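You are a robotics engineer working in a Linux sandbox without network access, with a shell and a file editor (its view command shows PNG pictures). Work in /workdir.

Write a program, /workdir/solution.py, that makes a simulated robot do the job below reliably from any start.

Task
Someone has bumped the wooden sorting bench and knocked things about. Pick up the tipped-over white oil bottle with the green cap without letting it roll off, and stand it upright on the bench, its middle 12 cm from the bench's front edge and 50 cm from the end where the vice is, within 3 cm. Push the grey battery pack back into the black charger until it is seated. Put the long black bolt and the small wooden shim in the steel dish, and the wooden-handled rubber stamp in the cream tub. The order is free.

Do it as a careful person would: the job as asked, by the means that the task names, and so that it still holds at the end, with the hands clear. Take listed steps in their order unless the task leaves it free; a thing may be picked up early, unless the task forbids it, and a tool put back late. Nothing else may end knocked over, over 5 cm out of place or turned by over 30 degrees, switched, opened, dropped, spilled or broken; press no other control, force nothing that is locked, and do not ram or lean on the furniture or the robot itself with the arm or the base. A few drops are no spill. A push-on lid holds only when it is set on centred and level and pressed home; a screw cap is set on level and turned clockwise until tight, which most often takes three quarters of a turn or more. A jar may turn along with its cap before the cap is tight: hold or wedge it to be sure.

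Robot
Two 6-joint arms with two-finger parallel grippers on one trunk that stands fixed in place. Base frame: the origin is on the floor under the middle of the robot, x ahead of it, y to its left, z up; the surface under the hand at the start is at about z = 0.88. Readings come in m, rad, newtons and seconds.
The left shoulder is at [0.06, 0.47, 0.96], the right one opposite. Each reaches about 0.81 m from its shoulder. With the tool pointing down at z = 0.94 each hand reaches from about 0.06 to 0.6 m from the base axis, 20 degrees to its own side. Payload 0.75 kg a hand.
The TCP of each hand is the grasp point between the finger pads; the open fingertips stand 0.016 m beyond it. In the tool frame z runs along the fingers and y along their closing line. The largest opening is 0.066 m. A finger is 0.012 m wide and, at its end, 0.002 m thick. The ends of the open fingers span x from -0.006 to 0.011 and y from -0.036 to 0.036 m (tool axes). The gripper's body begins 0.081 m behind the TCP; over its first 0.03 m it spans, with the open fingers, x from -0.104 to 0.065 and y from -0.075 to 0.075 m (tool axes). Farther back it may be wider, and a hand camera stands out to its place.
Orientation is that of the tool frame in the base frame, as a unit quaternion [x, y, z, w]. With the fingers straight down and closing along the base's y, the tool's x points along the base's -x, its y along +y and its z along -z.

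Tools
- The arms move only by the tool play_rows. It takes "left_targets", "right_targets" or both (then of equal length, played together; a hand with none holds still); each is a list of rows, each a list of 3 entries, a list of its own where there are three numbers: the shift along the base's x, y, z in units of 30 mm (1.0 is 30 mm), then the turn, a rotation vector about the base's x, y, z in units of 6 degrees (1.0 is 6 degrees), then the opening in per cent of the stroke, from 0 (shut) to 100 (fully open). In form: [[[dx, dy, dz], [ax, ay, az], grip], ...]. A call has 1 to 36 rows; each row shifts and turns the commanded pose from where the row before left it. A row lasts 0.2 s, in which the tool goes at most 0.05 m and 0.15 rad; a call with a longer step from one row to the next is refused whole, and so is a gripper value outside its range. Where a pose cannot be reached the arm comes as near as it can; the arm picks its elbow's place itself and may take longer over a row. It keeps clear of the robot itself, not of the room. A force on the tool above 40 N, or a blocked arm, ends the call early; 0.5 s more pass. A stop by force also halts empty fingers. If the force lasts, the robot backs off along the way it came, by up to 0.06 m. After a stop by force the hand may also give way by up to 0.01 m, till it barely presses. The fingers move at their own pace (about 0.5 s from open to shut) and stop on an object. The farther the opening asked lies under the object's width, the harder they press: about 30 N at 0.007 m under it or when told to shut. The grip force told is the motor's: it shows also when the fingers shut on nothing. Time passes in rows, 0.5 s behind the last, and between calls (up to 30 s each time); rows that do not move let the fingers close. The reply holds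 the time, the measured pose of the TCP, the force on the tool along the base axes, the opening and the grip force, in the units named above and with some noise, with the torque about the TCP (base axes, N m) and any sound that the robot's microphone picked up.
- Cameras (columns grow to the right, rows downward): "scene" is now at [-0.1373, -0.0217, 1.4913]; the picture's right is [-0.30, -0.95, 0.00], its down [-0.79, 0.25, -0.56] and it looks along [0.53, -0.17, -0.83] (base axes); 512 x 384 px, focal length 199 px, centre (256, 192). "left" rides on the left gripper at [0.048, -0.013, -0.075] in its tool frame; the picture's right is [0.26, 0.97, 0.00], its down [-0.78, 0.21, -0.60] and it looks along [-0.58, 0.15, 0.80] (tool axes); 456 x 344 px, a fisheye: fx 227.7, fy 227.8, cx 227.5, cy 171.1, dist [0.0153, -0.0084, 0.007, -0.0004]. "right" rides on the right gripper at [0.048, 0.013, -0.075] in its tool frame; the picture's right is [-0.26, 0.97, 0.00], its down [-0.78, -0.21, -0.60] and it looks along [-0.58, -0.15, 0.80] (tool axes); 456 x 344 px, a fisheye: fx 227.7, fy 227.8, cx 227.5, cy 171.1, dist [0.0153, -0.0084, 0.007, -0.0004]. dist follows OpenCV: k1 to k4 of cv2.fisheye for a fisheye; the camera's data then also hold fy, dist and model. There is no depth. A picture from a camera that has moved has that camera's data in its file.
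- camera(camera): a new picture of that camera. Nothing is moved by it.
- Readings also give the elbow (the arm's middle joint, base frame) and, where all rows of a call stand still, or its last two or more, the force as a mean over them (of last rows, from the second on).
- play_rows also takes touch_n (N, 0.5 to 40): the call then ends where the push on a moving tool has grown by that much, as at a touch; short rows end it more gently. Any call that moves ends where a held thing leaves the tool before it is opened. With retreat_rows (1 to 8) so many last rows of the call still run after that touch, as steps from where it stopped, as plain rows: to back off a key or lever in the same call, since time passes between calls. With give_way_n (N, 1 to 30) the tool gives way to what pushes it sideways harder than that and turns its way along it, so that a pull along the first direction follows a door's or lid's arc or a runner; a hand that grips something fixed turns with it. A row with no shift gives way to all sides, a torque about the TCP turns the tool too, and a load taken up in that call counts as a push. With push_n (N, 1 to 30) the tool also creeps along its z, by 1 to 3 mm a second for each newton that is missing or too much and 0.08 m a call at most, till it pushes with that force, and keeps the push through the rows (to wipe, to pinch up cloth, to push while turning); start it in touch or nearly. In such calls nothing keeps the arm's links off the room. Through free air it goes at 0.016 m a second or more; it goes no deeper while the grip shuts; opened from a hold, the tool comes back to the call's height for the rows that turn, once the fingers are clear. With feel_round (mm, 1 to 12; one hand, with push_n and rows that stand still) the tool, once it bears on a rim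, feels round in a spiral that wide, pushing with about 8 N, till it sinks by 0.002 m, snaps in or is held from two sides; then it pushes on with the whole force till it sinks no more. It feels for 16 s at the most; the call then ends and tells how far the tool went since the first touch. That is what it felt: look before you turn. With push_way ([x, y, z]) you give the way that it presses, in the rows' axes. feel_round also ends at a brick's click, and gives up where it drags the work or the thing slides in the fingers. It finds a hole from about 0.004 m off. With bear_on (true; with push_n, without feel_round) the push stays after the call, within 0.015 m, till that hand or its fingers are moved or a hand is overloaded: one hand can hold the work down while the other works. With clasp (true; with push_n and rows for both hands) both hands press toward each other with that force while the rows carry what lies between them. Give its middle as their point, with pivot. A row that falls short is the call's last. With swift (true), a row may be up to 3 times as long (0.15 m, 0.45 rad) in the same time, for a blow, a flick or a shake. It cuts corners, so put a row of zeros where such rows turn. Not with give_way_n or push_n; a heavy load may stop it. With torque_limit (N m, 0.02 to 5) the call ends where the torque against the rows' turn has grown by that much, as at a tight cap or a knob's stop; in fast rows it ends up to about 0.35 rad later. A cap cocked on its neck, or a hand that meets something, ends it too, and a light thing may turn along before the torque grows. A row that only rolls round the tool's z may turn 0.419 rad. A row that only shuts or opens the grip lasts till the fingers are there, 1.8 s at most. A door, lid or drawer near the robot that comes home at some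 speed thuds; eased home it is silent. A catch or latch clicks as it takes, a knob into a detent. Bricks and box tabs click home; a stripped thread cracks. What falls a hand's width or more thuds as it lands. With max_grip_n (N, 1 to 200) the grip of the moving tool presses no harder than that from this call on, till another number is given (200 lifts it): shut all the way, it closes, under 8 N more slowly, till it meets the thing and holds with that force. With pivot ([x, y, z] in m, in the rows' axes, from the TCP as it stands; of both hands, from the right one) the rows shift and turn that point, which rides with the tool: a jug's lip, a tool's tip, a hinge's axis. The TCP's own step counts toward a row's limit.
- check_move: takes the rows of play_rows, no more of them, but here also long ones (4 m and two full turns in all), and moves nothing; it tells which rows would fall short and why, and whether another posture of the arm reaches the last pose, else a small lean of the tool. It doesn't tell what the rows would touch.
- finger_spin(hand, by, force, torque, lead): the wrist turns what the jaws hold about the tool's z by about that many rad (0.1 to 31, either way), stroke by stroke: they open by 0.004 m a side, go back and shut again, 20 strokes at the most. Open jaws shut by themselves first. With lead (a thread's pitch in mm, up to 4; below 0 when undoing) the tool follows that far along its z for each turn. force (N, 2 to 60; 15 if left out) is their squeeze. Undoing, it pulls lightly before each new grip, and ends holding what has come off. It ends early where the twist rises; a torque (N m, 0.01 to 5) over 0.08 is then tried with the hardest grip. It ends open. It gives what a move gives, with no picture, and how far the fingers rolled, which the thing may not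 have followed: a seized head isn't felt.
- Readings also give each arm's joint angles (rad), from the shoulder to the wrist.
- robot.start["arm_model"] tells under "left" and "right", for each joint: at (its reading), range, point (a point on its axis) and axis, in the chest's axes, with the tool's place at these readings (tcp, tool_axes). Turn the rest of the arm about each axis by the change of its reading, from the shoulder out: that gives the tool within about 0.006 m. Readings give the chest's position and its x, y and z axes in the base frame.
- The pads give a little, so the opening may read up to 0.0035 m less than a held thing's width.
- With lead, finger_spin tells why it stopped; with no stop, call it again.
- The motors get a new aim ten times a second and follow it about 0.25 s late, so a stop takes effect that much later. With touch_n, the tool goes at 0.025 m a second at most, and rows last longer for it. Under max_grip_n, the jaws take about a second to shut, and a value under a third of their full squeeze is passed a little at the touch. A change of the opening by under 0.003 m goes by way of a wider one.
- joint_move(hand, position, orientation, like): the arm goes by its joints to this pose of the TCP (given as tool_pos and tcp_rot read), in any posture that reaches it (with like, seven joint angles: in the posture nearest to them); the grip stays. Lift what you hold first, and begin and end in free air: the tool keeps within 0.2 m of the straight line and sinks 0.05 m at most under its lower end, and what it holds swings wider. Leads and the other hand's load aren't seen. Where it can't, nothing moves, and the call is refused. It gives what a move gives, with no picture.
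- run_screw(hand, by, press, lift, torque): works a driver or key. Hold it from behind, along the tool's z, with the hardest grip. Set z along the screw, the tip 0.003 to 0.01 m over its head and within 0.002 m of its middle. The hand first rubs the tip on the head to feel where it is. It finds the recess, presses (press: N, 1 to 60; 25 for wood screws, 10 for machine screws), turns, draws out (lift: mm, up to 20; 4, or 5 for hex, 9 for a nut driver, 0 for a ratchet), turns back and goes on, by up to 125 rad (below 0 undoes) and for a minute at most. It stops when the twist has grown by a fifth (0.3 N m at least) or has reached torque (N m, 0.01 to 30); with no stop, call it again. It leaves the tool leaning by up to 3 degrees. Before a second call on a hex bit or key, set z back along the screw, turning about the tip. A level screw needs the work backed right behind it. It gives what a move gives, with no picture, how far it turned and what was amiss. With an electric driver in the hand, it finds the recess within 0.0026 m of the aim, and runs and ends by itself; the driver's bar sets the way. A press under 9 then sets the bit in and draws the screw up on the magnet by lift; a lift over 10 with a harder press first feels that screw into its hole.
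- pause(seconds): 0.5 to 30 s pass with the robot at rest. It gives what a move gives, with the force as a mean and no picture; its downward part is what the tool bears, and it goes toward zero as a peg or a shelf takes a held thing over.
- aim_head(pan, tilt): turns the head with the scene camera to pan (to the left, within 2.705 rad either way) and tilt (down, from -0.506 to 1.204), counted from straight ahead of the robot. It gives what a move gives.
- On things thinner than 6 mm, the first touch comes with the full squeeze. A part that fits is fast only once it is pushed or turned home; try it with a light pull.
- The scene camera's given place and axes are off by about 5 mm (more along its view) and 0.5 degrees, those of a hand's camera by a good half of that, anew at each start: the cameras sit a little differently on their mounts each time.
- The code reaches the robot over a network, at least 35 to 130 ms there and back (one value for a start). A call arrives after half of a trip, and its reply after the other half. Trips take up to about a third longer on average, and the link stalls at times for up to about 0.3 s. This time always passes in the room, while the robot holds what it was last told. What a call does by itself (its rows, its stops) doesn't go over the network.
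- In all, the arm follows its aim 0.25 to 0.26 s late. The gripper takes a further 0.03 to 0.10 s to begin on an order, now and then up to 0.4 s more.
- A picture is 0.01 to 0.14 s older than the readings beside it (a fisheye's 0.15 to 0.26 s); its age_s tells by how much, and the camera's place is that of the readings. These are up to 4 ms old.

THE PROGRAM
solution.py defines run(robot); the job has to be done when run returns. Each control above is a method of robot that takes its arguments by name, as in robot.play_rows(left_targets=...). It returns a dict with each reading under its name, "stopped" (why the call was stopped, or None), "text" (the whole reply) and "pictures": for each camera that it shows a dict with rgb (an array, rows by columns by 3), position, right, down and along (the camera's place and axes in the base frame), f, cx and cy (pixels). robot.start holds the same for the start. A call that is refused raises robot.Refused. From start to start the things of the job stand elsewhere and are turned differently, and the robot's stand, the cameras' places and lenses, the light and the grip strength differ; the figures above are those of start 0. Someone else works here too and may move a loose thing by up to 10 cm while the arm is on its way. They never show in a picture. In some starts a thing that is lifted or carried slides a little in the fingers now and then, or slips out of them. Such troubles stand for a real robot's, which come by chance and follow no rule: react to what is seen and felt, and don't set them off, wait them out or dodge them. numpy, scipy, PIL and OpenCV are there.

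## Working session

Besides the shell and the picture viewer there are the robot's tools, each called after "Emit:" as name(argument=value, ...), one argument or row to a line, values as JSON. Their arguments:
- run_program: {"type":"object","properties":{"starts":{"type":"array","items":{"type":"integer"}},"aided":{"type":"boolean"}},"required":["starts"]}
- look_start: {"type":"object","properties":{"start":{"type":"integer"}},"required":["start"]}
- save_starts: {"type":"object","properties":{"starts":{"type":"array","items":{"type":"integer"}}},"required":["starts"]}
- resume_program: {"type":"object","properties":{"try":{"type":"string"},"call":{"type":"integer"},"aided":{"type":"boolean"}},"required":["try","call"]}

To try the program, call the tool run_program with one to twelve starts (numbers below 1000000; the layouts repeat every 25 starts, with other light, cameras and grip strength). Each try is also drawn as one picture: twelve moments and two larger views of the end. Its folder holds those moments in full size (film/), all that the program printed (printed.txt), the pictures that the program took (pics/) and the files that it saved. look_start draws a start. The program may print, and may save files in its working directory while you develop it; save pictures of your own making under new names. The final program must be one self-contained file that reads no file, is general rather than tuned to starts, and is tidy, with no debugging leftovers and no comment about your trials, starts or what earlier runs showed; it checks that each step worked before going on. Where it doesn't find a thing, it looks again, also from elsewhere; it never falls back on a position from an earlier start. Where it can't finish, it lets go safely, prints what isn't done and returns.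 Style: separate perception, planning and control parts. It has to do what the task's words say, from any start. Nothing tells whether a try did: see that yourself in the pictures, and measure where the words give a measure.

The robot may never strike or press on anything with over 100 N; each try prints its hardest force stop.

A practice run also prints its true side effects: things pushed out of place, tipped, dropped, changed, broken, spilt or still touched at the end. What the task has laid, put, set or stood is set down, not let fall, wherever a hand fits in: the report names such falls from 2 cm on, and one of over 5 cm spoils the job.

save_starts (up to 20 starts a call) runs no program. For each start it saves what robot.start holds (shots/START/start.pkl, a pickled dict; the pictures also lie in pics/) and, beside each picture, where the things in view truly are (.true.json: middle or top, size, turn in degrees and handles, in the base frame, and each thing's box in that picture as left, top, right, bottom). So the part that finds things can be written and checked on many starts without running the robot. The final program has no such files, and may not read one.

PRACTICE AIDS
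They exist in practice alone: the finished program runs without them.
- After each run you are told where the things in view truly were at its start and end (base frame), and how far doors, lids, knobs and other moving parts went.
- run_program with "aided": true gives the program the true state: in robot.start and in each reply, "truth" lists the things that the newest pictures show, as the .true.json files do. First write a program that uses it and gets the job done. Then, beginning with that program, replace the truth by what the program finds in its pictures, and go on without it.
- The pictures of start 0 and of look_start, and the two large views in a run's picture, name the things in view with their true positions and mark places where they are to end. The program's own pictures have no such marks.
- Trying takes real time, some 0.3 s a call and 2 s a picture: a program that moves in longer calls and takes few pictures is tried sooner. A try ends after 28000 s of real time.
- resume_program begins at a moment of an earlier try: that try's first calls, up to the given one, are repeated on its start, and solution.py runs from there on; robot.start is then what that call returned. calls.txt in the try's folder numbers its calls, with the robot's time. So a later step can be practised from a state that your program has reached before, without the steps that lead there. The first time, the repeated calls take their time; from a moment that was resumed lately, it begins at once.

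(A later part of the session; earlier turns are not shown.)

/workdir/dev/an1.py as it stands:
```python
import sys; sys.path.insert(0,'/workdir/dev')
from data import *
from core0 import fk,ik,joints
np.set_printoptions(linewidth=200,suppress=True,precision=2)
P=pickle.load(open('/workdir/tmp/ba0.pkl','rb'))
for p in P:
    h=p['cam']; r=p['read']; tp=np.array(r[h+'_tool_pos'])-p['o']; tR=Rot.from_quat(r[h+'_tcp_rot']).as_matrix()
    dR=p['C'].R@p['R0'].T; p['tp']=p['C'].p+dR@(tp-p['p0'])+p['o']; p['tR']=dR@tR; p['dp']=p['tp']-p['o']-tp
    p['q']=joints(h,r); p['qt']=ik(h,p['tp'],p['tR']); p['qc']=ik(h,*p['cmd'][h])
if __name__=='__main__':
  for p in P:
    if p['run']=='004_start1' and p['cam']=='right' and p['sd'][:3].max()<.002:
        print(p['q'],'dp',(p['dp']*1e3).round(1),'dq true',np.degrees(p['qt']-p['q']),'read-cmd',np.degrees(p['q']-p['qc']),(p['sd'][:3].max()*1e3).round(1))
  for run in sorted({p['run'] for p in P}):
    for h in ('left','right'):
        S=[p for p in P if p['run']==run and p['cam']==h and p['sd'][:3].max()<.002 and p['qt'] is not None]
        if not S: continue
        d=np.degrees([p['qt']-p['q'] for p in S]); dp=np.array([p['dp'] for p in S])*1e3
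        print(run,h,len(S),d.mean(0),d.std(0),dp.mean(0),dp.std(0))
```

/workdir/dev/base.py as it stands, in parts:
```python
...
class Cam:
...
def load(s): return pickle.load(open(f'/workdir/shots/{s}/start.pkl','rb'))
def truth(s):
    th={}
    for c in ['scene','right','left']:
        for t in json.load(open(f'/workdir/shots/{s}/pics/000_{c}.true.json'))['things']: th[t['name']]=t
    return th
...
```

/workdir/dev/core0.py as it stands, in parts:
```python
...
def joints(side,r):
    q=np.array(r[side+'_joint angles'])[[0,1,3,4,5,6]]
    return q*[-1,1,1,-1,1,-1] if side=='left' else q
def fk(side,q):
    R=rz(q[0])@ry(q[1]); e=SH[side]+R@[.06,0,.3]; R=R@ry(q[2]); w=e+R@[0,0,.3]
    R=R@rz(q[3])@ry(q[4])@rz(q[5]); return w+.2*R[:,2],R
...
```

```bash
cd /workdir; ls; ls dev tmp runs | head -120; wc -l dev/*.py
```

```text
dev
pics
runs
shots
solution.py
start0
tmp
tools_view.py
dev:
an1.py
an2.py
an3.py
an4.py
an5.py
ba0.py
base.py
core0.py
data.py
ex1.py
ex2.py
ex3.py
meas.py
mont.py

runs:
003_start0
004_start1
004_start3
004_start5
004_start7
005_start1

tmp:
a.png
b.png
ba0.pkl
m0.png
m1.png
m2.png
map.npy
   19 dev/an1.py
   42 dev/an2.py
    7 dev/an3.py
   24 dev/an4.py
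   21 dev/an5.py
   96 dev/ba0.py
   41 dev/base.py
   52 dev/core0.py
   12 dev/data.py
   30 dev/ex1.py
   30 dev/ex2.py
   19 dev/ex3.py
   23 dev/meas.py
    9 dev/mont.py
  425 total
```

```bash
cd /workdir; cat dev/base.py dev/core0.py dev/data.py dev/ba0.py
```

```text
import json,pickle,glob,os
import numpy as np, cv2
from scipy.spatial.transform import Rotation as Rot
class Cam:
    def __init__(s,p):
        s.rgb=p.get('rgb'); s.p=np.array(p['position'],float)
        R=np.array([p['right'],p['down'],p['along']],float).T
        u,_,vt=np.linalg.svd(R); s.R=u@vt
        s.fx=p['f']; s.fy=p.get('fy',p['f']); s.cx=p['cx']; s.cy=p['cy']; s.k=p.get('dist')
    def project(s,P):
        q=(np.asarray(P,float)-s.p)@s.R
        if s.k is None:
            z=np.maximum(q[...,2],1e-6); return np.stack([s.fx*q[...,0]/z+s.cx,s.fy*q[...,1]/z+s.cy],-1)
        r=np.hypot(q[...,0],q[...,1])+1e-12; t=np.arctan2(r,q[...,2]); t2=t*t;k=s.k
        d=t*(1+t2*(k[0]+t2*(k[1]+t2*(k[2]+t2*k[3]))))/r
        return np.stack([s.fx*q[...,0]*d+s.cx,s.fy*q[...,1]*d+s.cy],-1)
    def rays(s,uv):
        uv=np.asarray(uv,float); x=(uv[...,0]-s.cx)/s.fx; y=(uv[...,1]-s.cy)/s.fy
        if s.k is None:
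            q=np.stack([x,y,np.ones_like(x)],-1); q/=np.linalg.norm(q,axis=-1,keepdims=True)
        else:
            d=np.hypot(x,y)+1e-12; t=d.copy();k=s.k
            for _ in range(5):
                t2=t*t; t=d/(1+t2*(k[0]+t2*(k[1]+t2*(k[2]+t2*k[3]))))
            q=np.stack([x/d*np.sin(t),y/d*np.sin(t),np.cos(t)],-1)
        return q@s.R.T
    def on_plane(s,uv,z):
        d=s.rays(uv); return s.p+d*((z-s.p[2])/d[...,2])[...,None]
def load(s): return pickle.load(open(f'/workdir/shots/{s}/start.pkl','rb'))
def truth(s):
    th={}
    for c in ['scene','right','left']:
        for t in json.load(open(f'/workdir/shots/{s}/pics/000_{c}.true.json'))['things']: th[t['name']]=t
    return th
def loadpic(path):
    p=json.load(open(path[:-4]+'.json')); p['rgb']=cv2.imread(path)[...,::-1].copy(); return p
def ortho(cam,x0,x1,y0,y1,res,z=0.88):
    xs=x1-res*np.arange(round((x1-x0)/res)); ys=y1-res*np.arange(round((y1-y0)/res))
    X,Y=np.meshgrid(xs,ys,indexing='ij'); uv=cam.project(np.stack([X,Y,np.full_like(X,z)],-1)).astype(np.float32)
    return cv2.remap(cam.rgb,uv[...,0],uv[...,1],cv2.INTER_CUBIC)
def save(path,rgb): cv2.imwrite(path,np.ascontiguousarray(rgb[...,::-1]))
import numpy as np, cv2, pickle, time
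from scipy.spatial.transform import Rotation as Rot
def rz(a): c,s=np.cos(a),np.sin(a); return np.array([[c,-s,0],[s,c,0],[0,0,1.]])
def ry(a): c,s=np.cos(a),np.sin(a); return np.array([[c,0,s],[0,1,0],[-s,0,c]])
def rx(a): c,s=np.cos(a),np.sin(a); return np.array([[1,0,0],[0,c,-s],[0,s,c]])
SH={'left':np.array([.06,.47,.96]),'right':np.array([.06,-.47,.96])}
LO=np.array([-3.054,-1.815,0.035,-3.054,-1.8326,-3.054]); HI=np.array([3.054,1.2217,3.1067,3.054,2.199,3.054])
def joints(side,r):
    q=np.array(r[side+'_joint angles'])[[0,1,3,4,5,6]]
    return q*[-1,1,1,-1,1,-1] if side=='left' else q
def fk(side,q):
    R=rz(q[0])@ry(q[1]); e=SH[side]+R@[.06,0,.3]; R=R@ry(q[2]); w=e+R@[0,0,.3]
    R=R@rz(q[3])@ry(q[4])@rz(q[5]); return w+.2*R[:,2],R
def ik(side,p,R):
    w=p-.2*R[:,2]-SH[side]; q0=np.arctan2(w[1],w[0]); r=np.hypot(w[0],w[1]); d=np.hypot(r,w[2])
    a=np.hypot(.06,.3); ph=np.arctan2(.06,.3); c=(d*d-a*a-.09)/(2*a*.3)
    if abs(c)>1: return None
    b=np.arccos(c); q1=np.arctan2(r,w[2])-np.arctan2(.3*np.sin(b),a+.3*np.cos(b))-ph; q2=b+ph
    M=(rz(q0)@ry(q1+q2)).T@R
    q=np.array([q0,q1,q2,np.arctan2(M[1,2],M[0,2]),np.arccos(np.clip(M[2,2],-1,1)),np.arctan2(M[2,1],-M[2,0])])
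    return q if (q>LO).all() and (q<HI).all() else None
def tool(heading,tilt,roll=0):
    return rz(np.radians(heading))@ry(np.pi-np.radians(tilt))@rx(np.radians(roll))
class Ex:
    def __init__(s,robot):
        s.robot=robot; s.r=robot.start; s.log=[]; s.cmd={h:s.pose(h) for h in SH}; s.grip={h:100 for h in SH}
        s.rec('start',s.r)
    def rec(s,tag,r):
        s.r=r if 'left_tool_pos' in r else s.r
        s.log.append((tag,dict(r),{h:(c[0].copy(),c[1].copy()) for h,c in s.cmd.items()})); return r
    def pose(s,h): return np.array(s.r[h+'_tool_pos']),Rot.from_quat(s.r[h+'_tcp_rot']).as_matrix()
    def rows(s,h,poses,grip=None,still=0,**kw):
        if grip is not None: s.grip[h]=grip
        rows=[];p,R=s.cmd[h]
        for p2,R2 in poses:
            rows.append([((p2-p)/.03).tolist(),(Rot.from_matrix(R2@R.T).as_rotvec()/np.radians(6)).tolist(),s.grip[h]]); p,R=p2,R2
        rows+=[[[0,0,0],[0,0,0],s.grip[h]]]*still
        s.cmd[h]=(p,R)
        for i in range(0,len(rows),36):
            r=s.rec('rows',s.robot.play_rows(**{h+'_targets':rows[i:i+36]},**kw))
            if r['stopped']: print('STOP',r['stopped']); break
        return r
    def line(s,h,p,R=None,step=.03,**kw):
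        p0,R0=s.cmd[h]; p=np.array(p,float); R=R0 if R is None else R
        rv=Rot.from_matrix(R@R0.T).as_rotvec(); n=max(1,int(np.ceil(max(np.linalg.norm(p-p0)/step,np.linalg.norm(rv)/.12))))
        r=s.rows(h,[(p0+(p-p0)*t,Rot.from_rotvec(rv*t).as_matrix()@R0) for t in np.arange(1,n+1)/n],**kw); s.show(h); return r
    def show(s,h):
        p,R=s.pose(h); pc,Rc=s.cmd[h]
        print('%6.1f'%s.r['t'],h,'cmd',pc.round(4),'err mm',((p-pc)*1e3).round(1),'deg',np.degrees(Rot.from_matrix(R@Rc.T).as_rotvec()).round(1),'F',s.r[h+'_wrist_force'],'gap',s.r[h+'_finger_gap'],s.r[h+'_finger_force'],list(s.r['pictures']))
    def pic(s,c,tag=''):
        return s.rec('pic '+tag,s.robot.camera(camera=c))
    def dump(s): pickle.dump(s.log,open('log.pkl','wb'))
import sys; sys.path.insert(0,'/workdir/dev')
from base import *
import core0
def pics(run):
    log=pickle.load(open(f'/workdir/runs/{run}/log.pkl','rb'))
    b=[t for t in log[0][1]['truth'] if t['name']=='side bench top'][0]['top']; o=np.array([b[0]-.308,b[1]+.87,0])
    out=[];last=None
    for tag,r,cmd in log:
        if 'left_tool_pos' in r: last=r
        for c,p in r.get('pictures',{}).items():
            out.append(dict(run=run,cam=c,pic=p,read=last,cmd=cmd,o=o,tag=tag))
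    return out
import sys; sys.path.insert(0,'/workdir/dev')
from data import *
from scipy.optimize import least_squares
from scipy.sparse import lil_matrix
RES=.001; X1,Y1=.56,-.1; NX,NY=560,1150
gx=X1-RES*np.arange(NX); gy=Y1-RES*np.arange(NY); GX,GY=np.meshgrid(gx,gy,indexing='ij'); G=np.stack([GX,GY,np.full_like(GX,.88)],-1)
def wood(rgb):
    f=cv2.GaussianBlur(rgb.astype(np.float32),(0,0),1.0)+2
    a=np.log(f[...,0]/f[...,1]); b=np.log(f[...,1]/f[...,2]); L=f.mean(-1)
    c=(a>.1)&(b>.1)&(L>80)
    if c.sum()<500: return c&False
    ma,mb,mL=np.median(a[c]),np.median(b[c]),np.median(L[c])
    m=(np.hypot(a-ma,b-mb)<.10)&(L>.6*mL)
    m=m.astype(np.uint8)
    n,lab,st,_=cv2.connectedComponentsWithStats(1-m)
    small=st[:,4]<120; m[small[lab]&(L>.9*mL)]=1
    return cv2.erode(m,np.ones((7,7),np.uint8))>0
def flat(p):
    cam=p['C']; uv=cam.project(G).astype(np.float32)
    if 'L' not in p: p['L']=np.log(cam.rgb[...,1:].astype(np.float32).mean(-1)+5); p['W']=wood(cam.rgb).astype(np.float32)
    L=cv2.remap(p['L'],uv[...,0],uv[...,1],cv2.INTER_LINEAR); M=cv2.remap(p['W'],uv[...,0],uv[...,1],cv2.INTER_LINEAR)>.99
    d=np.linalg.norm(G-cam.p,axis=-1); M&=(d*d/(cam.p[2]-.88)/227<.0035)&(GX>.01)&(GX<.52)
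    M=M.astype(np.float32); bl=lambda s:cv2.GaussianBlur(L*M,(0,0),s)/(cv2.GaussianBlur(M,(0,0),s)+1e-4)
    H=np.clip(bl(1.0)-bl(5),-.06,.06)*M
    p['H']=H.astype(np.float16); p['M']=M>0
def match(a,b,rad,h=24):
    both=cv2.blur((a['M']&b['M']).astype(np.float32),(2*h,2*h)); out=[]
    if both.max()<.8: return out
    A=cv2.copyMakeBorder(a['H'].astype(np.float32),rad,rad,rad,rad,0); B=b['H'].astype(np.float32)
    for i in range(h,NX-h,h+8):
        for j in range(h,NY-h,h+8):
            if both[i,j]<.8: continue
            c=cv2.matchTemplate(A[i-h:i+h+2*rad,j-h:j+h+2*rad],B[i-h:i+h,j-h:j+h],cv2.TM_CCOEFF_NORMED)
            _,v,_,(x,y)=cv2.minMaxLoc(c)
            if v<.55 or min(x,y)<1 or max(x,y)>2*rad-1: continue
            dx=.5*(c[y,x+1]-c[y,x-1])/(2*v-c[y,x+1]-c[y,x-1]); dy=.5*(c[y+1,x]-c[y-1,x])/(2*v-c[y+1,x]-c[y-1,x])
            out.append((i-.5+y+dy-rad,j-.5+x+dx-rad,i-.5,j-.5))
    out=np.array(out)
    if len(out)<6: return []
    _,inl=cv2.estimateAffine2D(out[:,:2].copy(),out[:,2:].copy(),ransacReprojThreshold=3.5 if rad>10 else 1.5)
    if inl is None or inl.sum()<6 or inl.mean()<.4: return []
    return out[inl[:,0]>0]
def w(ij): return np.stack([X1-RES*ij[:,0],Y1-RES*ij[:,1],np.full(len(ij),.88)],-1)
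def holes(p,tol):
    cam=p['C']; im=ortho(cam,0.0,.12,-1.3,-.2,.001).astype(np.float32).mean(-1); out=[]
    if (im>80).sum()<1000: return out
    th=.6*np.median(im[im>80]); n,lab,st,c=cv2.connectedComponentsWithStats((im<th).astype(np.uint8))
    for k in range(1,n):
        if 170<st[k,4]<420 and max(st[k,2:4])<25 and st[k,4]>.7*st[k,2]*st[k,3]:
            q=np.array([.12-c[k,1]*.001,-.2-c[k,0]*.001,.88]); t=np.array([.06,-.3-.12*round((-q[1]-.3)/.12),.88])
            if np.linalg.norm(q-t)<tol and abs(t[1]+.42)>.01 and np.linalg.norm(q-cam.p)<.45: out.append((q,t))
    return out
def local(c,P): d=(P-c.p)@c.R; return d/np.linalg.norm(d,axis=-1,keepdims=True)
if __name__=='__main__':
    P=[p for r in ['003_start0','004_start1','004_start5','004_start7','004_start3'] for p in pics(r) if p['cam']!='scene' and p['tag']!='start']
    for p in P: p['C']=Cam(p['pic']); p['C'].p-=p['o']; p['p0']=p['C'].p.copy(); p['R0']=p['C'].R.copy()
    N=len(P); x=np.zeros((N,6))
    for it,rad in enumerate([30,16,6,4]):
        for p in P: flat(p)
        S=np.array([cv2.resize(p['M'].astype(np.float32),(NY//20,NX//20),interpolation=cv2.INTER_AREA).ravel() for p in P]); O=S@S.T; np.fill_diagonal(O,0)
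        pairs={(min(i,j),max(i,j)) for i in range(N) for j in np.random.default_rng(i+it).permutation(np.argsort(-O[i])[:30])[:7] if O[i,j]>15}
        I,J,A,B=[],[],[],[]
        for i,j in pairs:
            m=match(P[i],P[j],rad)
            if len(m):
                m=m[np.random.permutation(len(m))[:25]]
                I+=[i]*len(m);J+=[j]*len(m);A.append(local(P[i]['C'],w(m[:,:2])));B.append(local(P[j]['C'],w(m[:,2:])))
        I,J,A,B=np.array(I),np.array(J),np.vstack(A),np.vstack(B)
        Hs=[(i,local(p['C'],q),t) for i,p in enumerate(P) for q,t in holes(p,.04 if it==0 else .01)]
        K=np.array([h[0] for h in Hs]);HA=np.array([h[1] for h in Hs]);HT=np.array([h[2] for h in Hs])
        p0=np.array([p['p0'] for p in P]);R0=np.array([p['R0'] for p in P])
        def res(x):
            x=x.reshape(N,6); R=Rot.from_rotvec(x[:,3:]).as_matrix()@R0; p=p0+x[:,:3]
            def hit(i,a): d=np.einsum('nij,nj->ni',R[i],a); return (p[i]+d*((.88-p[i,2])/d[:,2])[:,None])[:,:2]
            return np.r_[((hit(I,A)-hit(J,B))/.0005).ravel(),((hit(K,HA)-HT[:,:2])/.0003).ravel(),(x/[.02,.02,.02,.15,.15,.15]).ravel()]
        sp=lil_matrix((2*len(I)+2*len(K)+6*N,6*N),dtype=int)
        for d in range(2):
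            for k in range(6):
                sp[2*np.arange(len(I))+d,6*I+k]=1; sp[2*np.arange(len(I))+d,6*J+k]=1; sp[2*len(I)+2*np.arange(len(K))+d,6*K+k]=1
        sp[2*len(I)+2*len(K)+np.arange(6*N),np.arange(6*N)]=1
        from scipy.optimize._numdiff import approx_derivative,group_columns
        import scipy.sparse as sps
        sp=sp.tocsr(); gr=group_columns(sp); xx=x.ravel().copy()
        for k in range(15):
            r=res(xx); Jm=approx_derivative(res,xx,method='2-point',sparsity=(sp,gr),abs_step=1e-6)
            c=max(2,30*.6**k); wt=1/(1+(r/c)**2); wt[-6*N:]=1
            JW=sps.diags(wt)@Jm; Hh=(Jm.T@JW).toarray(); xx-=np.linalg.solve(Hh,JW.T@r)
        x=xx.reshape(N,6); r=res(xx); sd=np.sqrt(np.diag(np.linalg.inv(Hh))).reshape(N,6)
        print(it,len(pairs),len(I),len(K),np.median(abs(r[:2*len(I)]))*.5,np.median(abs(r[2*len(I):-6*N]))*.3,flush=True)
        for i,p in enumerate(P): p['C'].p=p['p0']+x[i,:3]; p['C'].R=Rot.from_rotvec(x[i,3:]).as_matrix()@p['R0']; p['sd']=sd[i]; p['x']=x[i]
    for p in P: flat(p)
    Hm=sum(p['H'].astype(np.float32) for p in P if p['sd'][:3].max()<.002)/(sum(p['M']*1. for p in P if p['sd'][:3].max()<.002)+1e-3)
    np.save('tmp/map.npy',Hm); cv2.imwrite('tmp/a.png',np.clip(128+Hm*3000,0,255).astype(np.uint8))
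    for p in P:
        for k in 'HMLW': del p[k]
    pickle.dump(P,open('tmp/ba0.pkl','wb'))
```

View /workdir/start0/pics/000_scene.png

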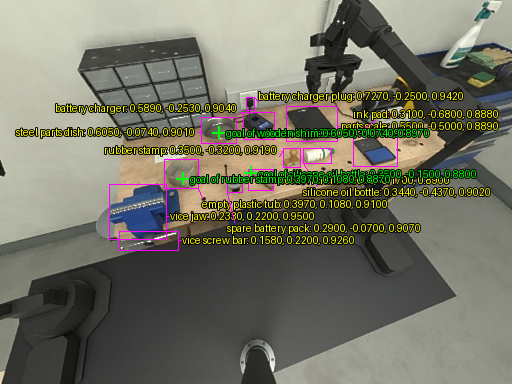

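```bash
cd /workdir; cat dev/ex2.py dev/an2.py dev/mont.py; ls runs/004_start1/pics | head -100 | tr '\n' ' '; cat shots/1/pics/000_scene.true.json | python3 -c "
import json,sys
for t in json.load(sys.stdin)['things']: print(t)"
```

```text
def run(robot):
    e=Ex(robot); T={t['name']:t for t in robot.start['truth']}
    b=T['side bench top']['top']; ox,oy=b[0]-.308,b[1]+.87
    rng=np.random.default_rng(int(abs(robot.start['head pan, tilt'][0])*1e4))
    def jmove(h,q):
        q0=ik(h,*e.cmd[h]); 
        n=2
        while True:
            ps=[fk(h,q0+(q-q0)*t) for t in np.arange(n+1)/n]
            if all(np.linalg.norm(a[0]-b[0])<.045 and Rot.from_matrix(a[1]@b[1].T).magnitude()<.14 for a,b in zip(ps,ps[1:])): break
            n+=1
        e.rows(h,ps[1:],still=1)
    for h,sg in (('left',1),('right',-1)): jmove(h,ik(h,np.array([.2,sg*.66,1.16]),tool(0,0)))
    for a in [(-.1,.85),(-.5,.85),(.3,.85),(-.1,1.1),(-.1,.6)]:
        e.rec('head',robot.aim_head(pan=a[0],tilt=a[1])); e.pic('scene')
    for h,sg,N in (('right',-1,30),('left',1,14)):
        k=0
        while k<N:
            p=np.array([ox+rng.uniform(0,.33),oy-(rng.uniform(.3,1.0) if h=='right' else rng.uniform(.28,.62)),rng.uniform(1.02,1.12)])
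            rad=np.degrees(np.arctan2(*(p-SH[h])[1::-1]))
            R=tool(rad+rng.uniform(-60,60),rng.uniform(-25,42),rng.uniform(-10,10))
            q=ik(h,p,R)
            if q is None or q[2]<.6 or q[4]<.25 or abs(q[3])>1.3: continue
            if p[0]+.12>ox+.43 and p[1]>oy-.55: continue
            q0=ik(h,*e.cmd[h])
            if min(fk(h,q0+(q-q0)*t)[0][2] for t in np.linspace(0,1,9))<1.015: continue
            jmove(h,q); e.show(h); e.pic(h); k+=1
        jmove(h,ik(h,np.array([.25,sg*.4,1.2]),tool(0,0)))
        jmove(h,ik(h,np.array([.2,sg*.66,1.16]),tool(0,0)))
    e.dump()
import sys; sys.path.insert(0,'/workdir/dev')
from an1 import *
from core0 import rz,ry,SH
from scipy.optimize import least_squares
def fk2(h,q,L):
    R=rz(q[0])@ry(q[1]); e=SH[h]+R@[.06+L[3],0,.3+L[0]]; R=R@ry(q[2]); w=e+R@[0,0,.3+L[1]]
    R=R@rz(q[3])@ry(q[4])@rz(q[5]); return w+(.2+L[2])*R[:,2],R
def torques(q):
    R0=rz(q[0]);R1=R0@ry(q[1]); e=R1@[.06,0,.3]; R2=R1@ry(q[2]); w=e+R2@[0,0,.3]; R3=R2@rz(q[3]); R4=R3@ry(q[4])
    ms=[(0.93,R1@[.01,0,.21]),(0.72,e+R2@[0,0,.14]),(.41,e+R2@[0,0,.26]),(.8,w+R4@[0,0,.09])]
    def tq(o,a,ms): return sum(np.cross(c-o,[0,0,-9.81*m])@a for m,c in ms)
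    return np.array([0,tq(0*e,R0[:,1],ms),tq(e,R0[:,1],ms[1:]),tq(w,R2[:,2],ms[3:]),tq(w,R3[:,1],ms[3:]),0])
def fit(S,h,names):
    sizes=dict(off=6,mount=6,comp=4,L=3,base=6,gain=6,back=6,lag=6,sin=12)
    pri=dict(off=[.05]*6,mount=[.003]*3+[.006]*3,comp=[.01,.01,.03,.03],L=[.005]*3,base=[.005]*3+[.01]*3,gain=[.02]*6,back=[.01]*6,lag=[.5]*6,sin=[.02]*12)
    def un(x):
        d={k:np.zeros(n) for k,n in sizes.items()};i=0
        for k in names: d[k]=x[i:i+sizes[k]]; i+=sizes[k]
        return d
    for p in S: p['tq']=torques(p['q']); p['q']=ik(h,np.array(p['read'][h+'_tool_pos']),Rot.from_quat(p['read'][h+'_tcp_rot']).as_matrix())
    def res(x,raw=False):
        d=un(x);out=[]
        for p in S:
            q=p['q']; lag=q-p['qc']
            qt=q+d['off']+np.r_[0,d['comp'],0]*p['tq']+d['gain']*q+d['back']*np.tanh(lag/.003)+d['lag']*lag+d['sin'][:6]*np.sin(q)+d['sin'][6:]*np.cos(q)
            t,R=fk2(h,qt,np.r_[d['L'],0]); Rb=Rot.from_rotvec(d['base'][3:]).as_matrix(); t=SH[h]+Rb@(t-SH[h])+d['base'][:3]; R=Rb@R
            t0,R0=fk(h,q); cp=R0.T@(p['p0']+p['o']-t0); cR=R0.T@p['R0']
            c=t+R@(cp+d['mount'][:3]); Rc=R@Rot.from_rotvec(d['mount'][3:]).as_matrix()@cR
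            out.append(np.r_[(c-p['C'].p-p['o'])*1e3,np.degrees(Rot.from_matrix(Rc@p['C'].R.T).as_rotvec())])
        out=np.array(out)
        if raw: return out
        return np.r_[(out/[.4,.4,.4,.1,.1,.1]).ravel(),x/np.concatenate([pri[k] for k in names])]
    r=least_squares(res,np.zeros(sum(sizes[k] for k in names)),loss='soft_l1',f_scale=2)
    return un(r.x),res(r.x,True)
if __name__=='__main__':
  for run in sorted({p['run'] for p in P})[1:]:
    for h in ('right','left'):
        S=[p for p in P if p['run']==run and p['cam']==h and p['sd'][:3].max()<.0006]
        print(run,h,len(S))
        for names in (['off','mount'],['off','mount','comp'],['off','mount','comp','L'],['off','mount','comp','base'],['off','mount','comp','gain'],['off','mount','comp','back'],['off','mount','comp','lag']):
            if h=='left' and len(names)>3: continue
            d,r=fit(S,h,names); print('  ',names[2:],np.sqrt((r**2).mean(0)),{k:(d[k]*1e3).round(1).tolist() for k in (names[-1:] if len(names)>3 else names) if len(names)>2})
import sys,cv2,numpy as np,glob,os
def mont(files,out,cols=3,s=1.4):
    ims=[]
    for f in files:
        im=cv2.imread(f); im=cv2.resize(im,(int(456*s),int(344*s)),interpolation=cv2.INTER_CUBIC)
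        cv2.putText(im,os.path.basename(f)[:-4],(5,20),0,.6,(0,0,255),2); ims.append(im)
    while len(ims)%cols: ims.append(ims[0]*0)
    cv2.imwrite(out,np.vstack([np.hstack(ims[i:i+cols]) for i in range(0,len(ims),cols)]))
if __name__=='__main__': mont(sys.argv[4:],sys.argv[1],int(sys.argv[2]),float(sys.argv[3]))
000_left.json 000_left.png 000_right.json 000_right.png 000_scene.json 000_scene.png 005_scene.json 005_scene.png 007_scene.json 007_scene.png 009_scene.json 009_scene.png 011_scene.json 011_scene.png 013_scene.json 013_scene.png 015_right.json 015_right.png 018_right.json 018_right.png 020_right.json 020_right.png 023_right.json 023_right.png 025_right.json 025_right.png 028_right.json 028_right.png 030_right.json 030_right.png 033_right.json 033_right.png 035_right.json 035_right.png 038_right.json 038_right.png 040_right.json 040_right.png 042_right.json 042_right.png 045_right.json 045_right.png 047_right.json 047_right.png 050_right.json 050_right.png 052_right.json 052_right.png 055_right.json 055_right.png 057_right.json 057_right.png 060_right.json 060_right.png 062_right.json 062_right.png 064_right.json 064_right.png 067_right.json 067_right.png 069_right.json 069_right.png 071_right.json 071_right.png 074_right.json 074_right.png 076_right.json 076_right.png 078_right.json 078_right.png 081_right.json 081_right.png 083_right.json 083_right.png 086_right.json 086_right.png 091_left.json 091_left.png 093_left.json 093_left.png 095_left.json 095_left.png 098_left.json 098_left.png 100_left.json 100_left.png 102_left.json 102_left.png 104_left.json 104_left.png 107_left.json 107_left.png 109_left.json 109_left.png 111_left.json 111_left.png 114_left.json 114_left.png 116_left.json 116_left.png {'name': 'battery charger', 'centre': [0.567, -0.262, 0.904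], 'size': [0.08, 0.125, 0.048], 'yaw': -72.0, 'tilt': 0, 'foot_top_z': [0.88, 0.928], 'box': [233, 146, 267, 176]}
{'name': 'roller bolt', 'centre': [0.432, -0.005, 0.884], 'size': [0.013, 0.013, 0.06], 'yaw': -90.0, 'tilt': 86, 'foot_top_z': [0.874, 0.895]}
{'name': 'steel parts dish', 'centre': [0.63, -0.065, 0.901], 'size': [0.15, 0.146, 0.042], 'yaw': -27.0, 'tilt': 0, 'foot_top_z': [0.88, 0.922], 'box': [179, 147, 217, 175]}
{'name': 'wooden shim', 'centre': [0.467, -0.12, 0.89], 'size': [0.118, 0.012, 0.02], 'yaw': -49.0, 'tilt': 0, 'foot_top_z': [0.88, 0.9], 'box': [212, 176, 233, 201]}
{'name': 'silicone oil bottle', 'centre': [0.394, -0.387, 0.902], 'size': [0.046, 0.046, 0.123], 'yaw': 2.0, 'tilt': 91, 'foot_top_z': [0.874, 0.931], 'box': [280, 174, 310, 190]}
{'name': 'side bench top', 'top': [0.588, -0.47, 0.88], 'size': [1.248, 0.608], 'yaw': -90.0}
{'name': 'rubber stamp', 'centre': [0.4, -0.269, 0.919], 'size': [0.062, 0.032, 0.078], 'yaw': -90.0, 'tilt': 0, 'foot_top_z': [0.88, 0.958], 'handles': [[0.4, -0.269, 0.941]], 'box': [258, 176, 276, 196]}
{'name': 'empty plastic tub', 'centre': [0.498, 0.122, 0.91], 'size': [0.085, 0.095, 0.06], 'yaw': -116.0, 'tilt': 0, 'foot_top_z': [0.88, 0.94], 'box': [134, 181, 168, 211]}
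{'name': 'vice jaw', 'centre': [0.283, 0.27, 0.95], 'moves': 'slides', 'axis': [-1.0, 0.0, 0.0], 'now': -0.0, 'shut_open': [0.0, 0.08], 'box': [45, 223, 117, 290]}
{'name': 'spare battery pack', 'centre': [0.34, -0.02, 0.907], 'size': [0.05, 0.045, 0.054], 'yaw': -90.0, 'tilt': 0, 'foot_top_z': [0.88, 0.933], 'box': [193, 209, 210, 228]}
{'name': 'vice screw bar', 'centre': [0.208, 0.27, 0.926], 'handles': [[0.206, 0.27, 0.926]], 'moves': 'turns', 'axis': [-1.0, 0.0, 0.0], 'pivot': [0.224, 0.27, 0.926], 'now': -0.0, 'shut_open': [0.0, 200.0], 'box': [56, 277, 131, 305]}
{'name': 'lid', 'centre': [0.394, -0.444, 0.902], 'size': [0.024, 0.024, 0.016], 'yaw': 2.0, 'tilt': 91, 'foot_top_z': [0.887, 0.916]}
```

```bash
cd /workdir; python3 dev/mont.py tmp/a.png 4 1.0 $(ls runs/003_start0/pics/*right.png | head -12); ls runs/003_start0/pics/*.png | wc -l
```

```text
19
```

View /workdir/tmp/a.png

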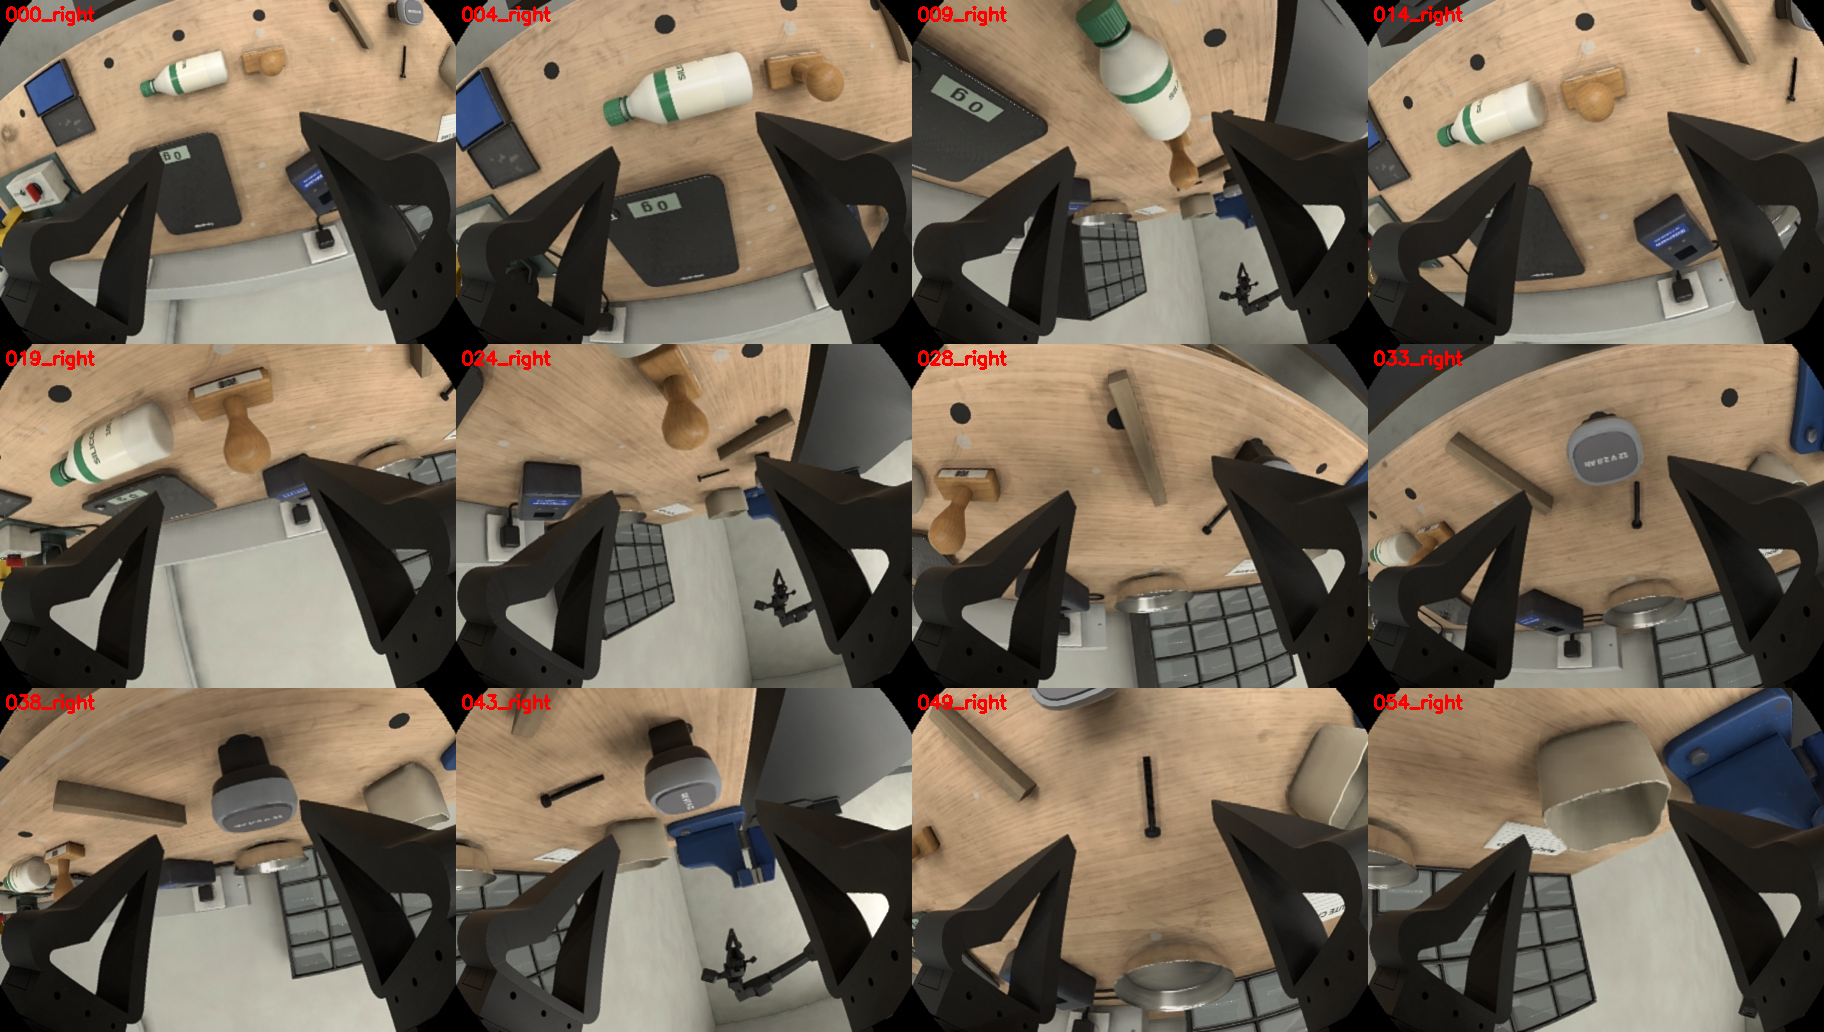

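```bash
cd /workdir; cat > dev/an6.py <<'E'
import sys; sys.path.insert(0,'/workdir/dev')
from base import *
from core0 import *
np.set_printoptions(precision=4,suppress=True,linewidth=200)
for s in list(range(0,10))+[25,26,27]:
    r=load(s); o=[]
    for h in ('right','left'):
        p,R=fk(h,joints(h,r)); c=Cam(r['pictures'][h]); pp=r['pictures'][h]
        o+=[(R.T@(c.p-p)*1e3).round(1),np.degrees(Rot.from_matrix(R.T@c.R).as_rotvec()).round(2),round(pp['f'],1),round(pp['cx'],1),round(pp['cy'],1),p.round(3)]
    print(s,*o,r['pictures']['right']['rgb'].shape)
print(r.keys())
for s in range(25):
    T=truth(s); b=T['side bench top']['top']; d=lambda n:min(np.hypot(T[n]['centre'][0]-.06,T[n]['centre'][1]-y) for y in (.47,-.47)) if n in T else 0
    print(s,round(b[0]-.308,2),round(b[1]+.87,2),*['%s %.2f'%(n.split()[-1],d(n)) for n in ('steel parts dish','battery charger','empty plastic tub','spare battery pack','roller bolt','wooden shim')],T['battery charger']['yaw'],T['battery charger']['tilt'])
E
python3 dev/an6.py
```

```text
0 [ 49.3  13.1 -75.4] [-25.85 -33.42 100.82] 227.7 227.5 171.1 [ 0.351 -0.381  1.153] [ 49.  -12.4 -75.5] [-31.21 -24.05  72.54] 227.7 227.5 171.1 [0.3   0.47  1.158] (344, 456, 3)
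1 [ 47.5  12.7 -75.5] [-25.71 -33.42 100.89] 227.7 227.5 171.1 [ 0.299 -0.19   1.153] [ 47.4 -12.6 -75.6] [-31.21 -23.95  72.4 ] 227.7 227.5 171.1 [0.3   0.47  1.158] (344, 456, 3)
2 [ 47.9  12.5 -75.3] [-25.72 -33.49 100.84] 227.7 227.5 171.1 [ 0.292 -0.2    1.152] [ 47.7 -12.4 -75.8] [-31.07 -24.09  72.38] 227.7 227.5 171.1 [0.3   0.47  1.158] (344, 456, 3)
3 [ 48.   13.3 -74.9] [-25.74 -33.52 100.85] 227.7 227.5 171.1 [ 0.267 -0.642  1.145] [ 47.9 -12.1 -75.5] [-31.15 -24.09  72.4 ] 227.7 227.5 171.1 [0.31  0.172 1.153] (344, 456, 3)
4 [ 48.2  12.  -75.1] [-25.86 -33.4  100.76] 227.7 227.5 171.1 [ 0.28  -0.311  1.154] [ 48.  -13.4 -75.6] [-31.34 -24.07  72.44] 227.7 227.5 171.1 [0.3   0.47  1.158] (344, 456, 3)
5 [ 48.   12.6 -75.3] [-25.72 -33.35 100.89] 227.7 227.5 171.1 [ 0.283 -0.213  1.153] [ 47.5 -12.7 -75.8] [-31.19 -23.89  72.37] 227.7 227.5 171.1 [0.281 0.072 1.151] (344, 456, 3)
6 [ 49.   13.3 -74.7] [-25.64 -33.5  100.65] 227.7 227.5 171.1 [ 0.294 -0.198  1.153] [ 48.6 -12.  -75.7] [-31.16 -24.1   72.38] 227.7 227.5 171.1 [0.279 0.08  1.152] (344, 456, 3)
7 [ 49.3  12.2 -75.4] [-25.69 -33.39 100.86] 227.7 227.5 171.1 [ 0.285 -0.306  1.154] [ 49.2 -13.1 -75.6] [-31.12 -24.05  72.41] 227.7 227.5 171.1 [0.3   0.47  1.158] (344, 456, 3)
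8 [ 49.3  12.7 -74.7] [-25.75 -33.54 100.87] 227.7 227.5 171.1 [ 0.289 -0.206  1.153] [ 48.9 -12.5 -75.4] [-31.21 -24.18  72.38] 227.7 227.5 171.1 [0.3   0.47  1.158] (344, 456, 3)
9 [ 49.5  13.3 -75.1] [-25.74 -33.42 100.9 ] 227.7 227.5 171.1 [ 0.266 -0.644  1.146] [ 49.5 -12.6 -76.1] [-31.1  -24.05  72.52] 227.7 227.5 171.1 [0.258 0.135 1.152] (344, 456, 3)
25 [ 48.1  12.3 -75.2] [-25.72 -33.36 100.88] 227.7 227.5 171.1 [ 0.298 -0.294  1.153] [ 48.  -12.9 -75.8] [-31.16 -23.97  72.45] 227.7 227.5 171.1 [0.301 0.47  1.158] (344, 456, 3)
26 [ 48.   12.5 -75.6] [-25.79 -33.32 100.87] 227.7 227.5 171.1 [ 0.293 -0.2    1.153] [ 47.8 -12.9 -75.5] [-31.18 -23.98  72.45] 227.7 227.5 171.1 [0.3   0.47  1.158] (344, 456, 3)
27 [ 49.5  12.3 -75.6] [-25.83 -33.41 100.77] 227.7 227.5 171.1 [ 0.281 -0.216  1.152] [ 49.3 -12.7 -75.8] [-31.19 -24.09  72.31] 227.7 227.5 171.1 [0.3   0.47  1.158] (344, 456, 3)
dict_keys(['stopped', 'text', 't', 'left_tool_pos', 'left_tcp_rot', 'left_wrist_force', 'left_torque', 'left_finger_gap', 'left_finger_force', 'left_joint angles', 'left_elbow', 'right_tool_pos', 'right_tcp_rot', 'right_wrist_force', 'right_torque', 'right_finger_gap', 'right_finger_force', 'right_joint angles', 'right_elbow', 'chest position', 'chest axes', 'head pan, tilt', 'pictures', 'arm_model'])
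0 0.23 0.35 dish 0.67 charger 0.57 tub 0.49 pack 0.46 bolt 0.53 shim 0.38 -64.0 0
1 0.28 0.4 dish 0.70 charger 0.55 tub 0.56 pack 0.53 bolt 0.60 shim 0.54 -72.0 0
2 0.28 0.4 dish 0.68 charger 0.54 tub 0.55 pack 0.53 bolt 0.60 shim 0.33 -69.0 0
3 0.33 0.55 dish 0.72 charger 0.70 tub 0.47 pack 0.47 bolt 0.53 shim 0.62 -50.0 0
4 0.23 0.35 dish 0.61 charger 0.61 tub 0.50 pack 0.46 bolt 0.53 shim 0.39 67.0 90
5 0.33 0.45 dish 0.74 charger 0.62 tub 0.51 pack 0.55 bolt 0.60 shim 0.43 6.0 0
6 0.33 0.45 dish 0.74 charger 0.69 tub 0.50 pack 0.55 bolt 0.60 shim 0.53 -166.0 0
7 0.23 0.35 dish 0.60 charger 0.56 tub 0.52 pack 0.46 bolt 0.53 shim 0.38 -171.0 0
8 0.28 0.4 dish 0.65 charger 0.67 tub 0.50 pack 0.53 bolt 0.60 shim 0.41 180.0 0
9 0.33 0.55 dish 0.73 charger 0.68 tub 0.49 pack 0.47 bolt 0.53 shim 0.54 -87.0 0
10 0.28 0.4 dish 0.72 charger 0.64 tub 0.57 pack 0.53 bolt 0.60 shim 0.47 63.0 90
11 0.23 0.35 dish 0.69 charger 0.62 tub 0.53 pack 0.46 bolt 0.53 shim 0.35 138.0 6
12 0.28 0.4 dish 0.70 charger 0.63 tub 0.55 pack 0.00 bolt 0.60 shim 0.43 59.0 0
13 0.28 0.4 dish 0.69 charger 0.57 tub 0.51 pack 0.53 bolt 0.60 shim 0.41 -129.0 6
14 0.23 0.35 dish 0.61 charger 0.59 tub 0.51 pack 0.46 bolt 0.53 shim 0.29 1.0 0
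15 0.33 0.45 dish 0.72 charger 0.71 tub 0.52 pack 0.55 bolt 0.60 shim 0.51 172.0 8
16 0.23 0.35 dish 0.69 charger 0.55 tub 0.50 pack 0.46 bolt 0.53 shim 0.40 -121.0 0
17 0.28 0.4 dish 0.70 charger 0.56 tub 0.48 pack 0.53 bolt 0.60 shim 0.33 -128.0 0
18 0.28 0.4 dish 0.71 charger 0.63 tub 0.53 pack 0.53 bolt 0.60 shim 0.51 -62.0 0
19 0.33 0.55 dish 0.71 charger 0.62 tub 0.48 pack 0.47 bolt 0.53 shim 0.59 -47.0 0
20 0.33 0.35 dish 0.72 charger 0.68 tub 0.59 pack 0.52 bolt 0.59 shim 0.50 -83.0 0
21 0.28 0.4 dish 0.69 charger 0.62 tub 0.48 pack 0.53 bolt 0.60 shim 0.35 -123.0 0
22 0.28 0.4 dish 0.66 charger 0.56 tub 0.51 pack 0.53 bolt 0.60 shim 0.45 -86.0 0
23 0.23 0.35 dish 0.63 charger 0.57 tub 0.57 pack 0.46 bolt 0.53 shim 0.39 42.0 0
24 0.23 0.35 dish 0.67 charger 0.51 tub 0.50 pack 0.46 bolt 0.53 shim 0.37 -80.0 0
```

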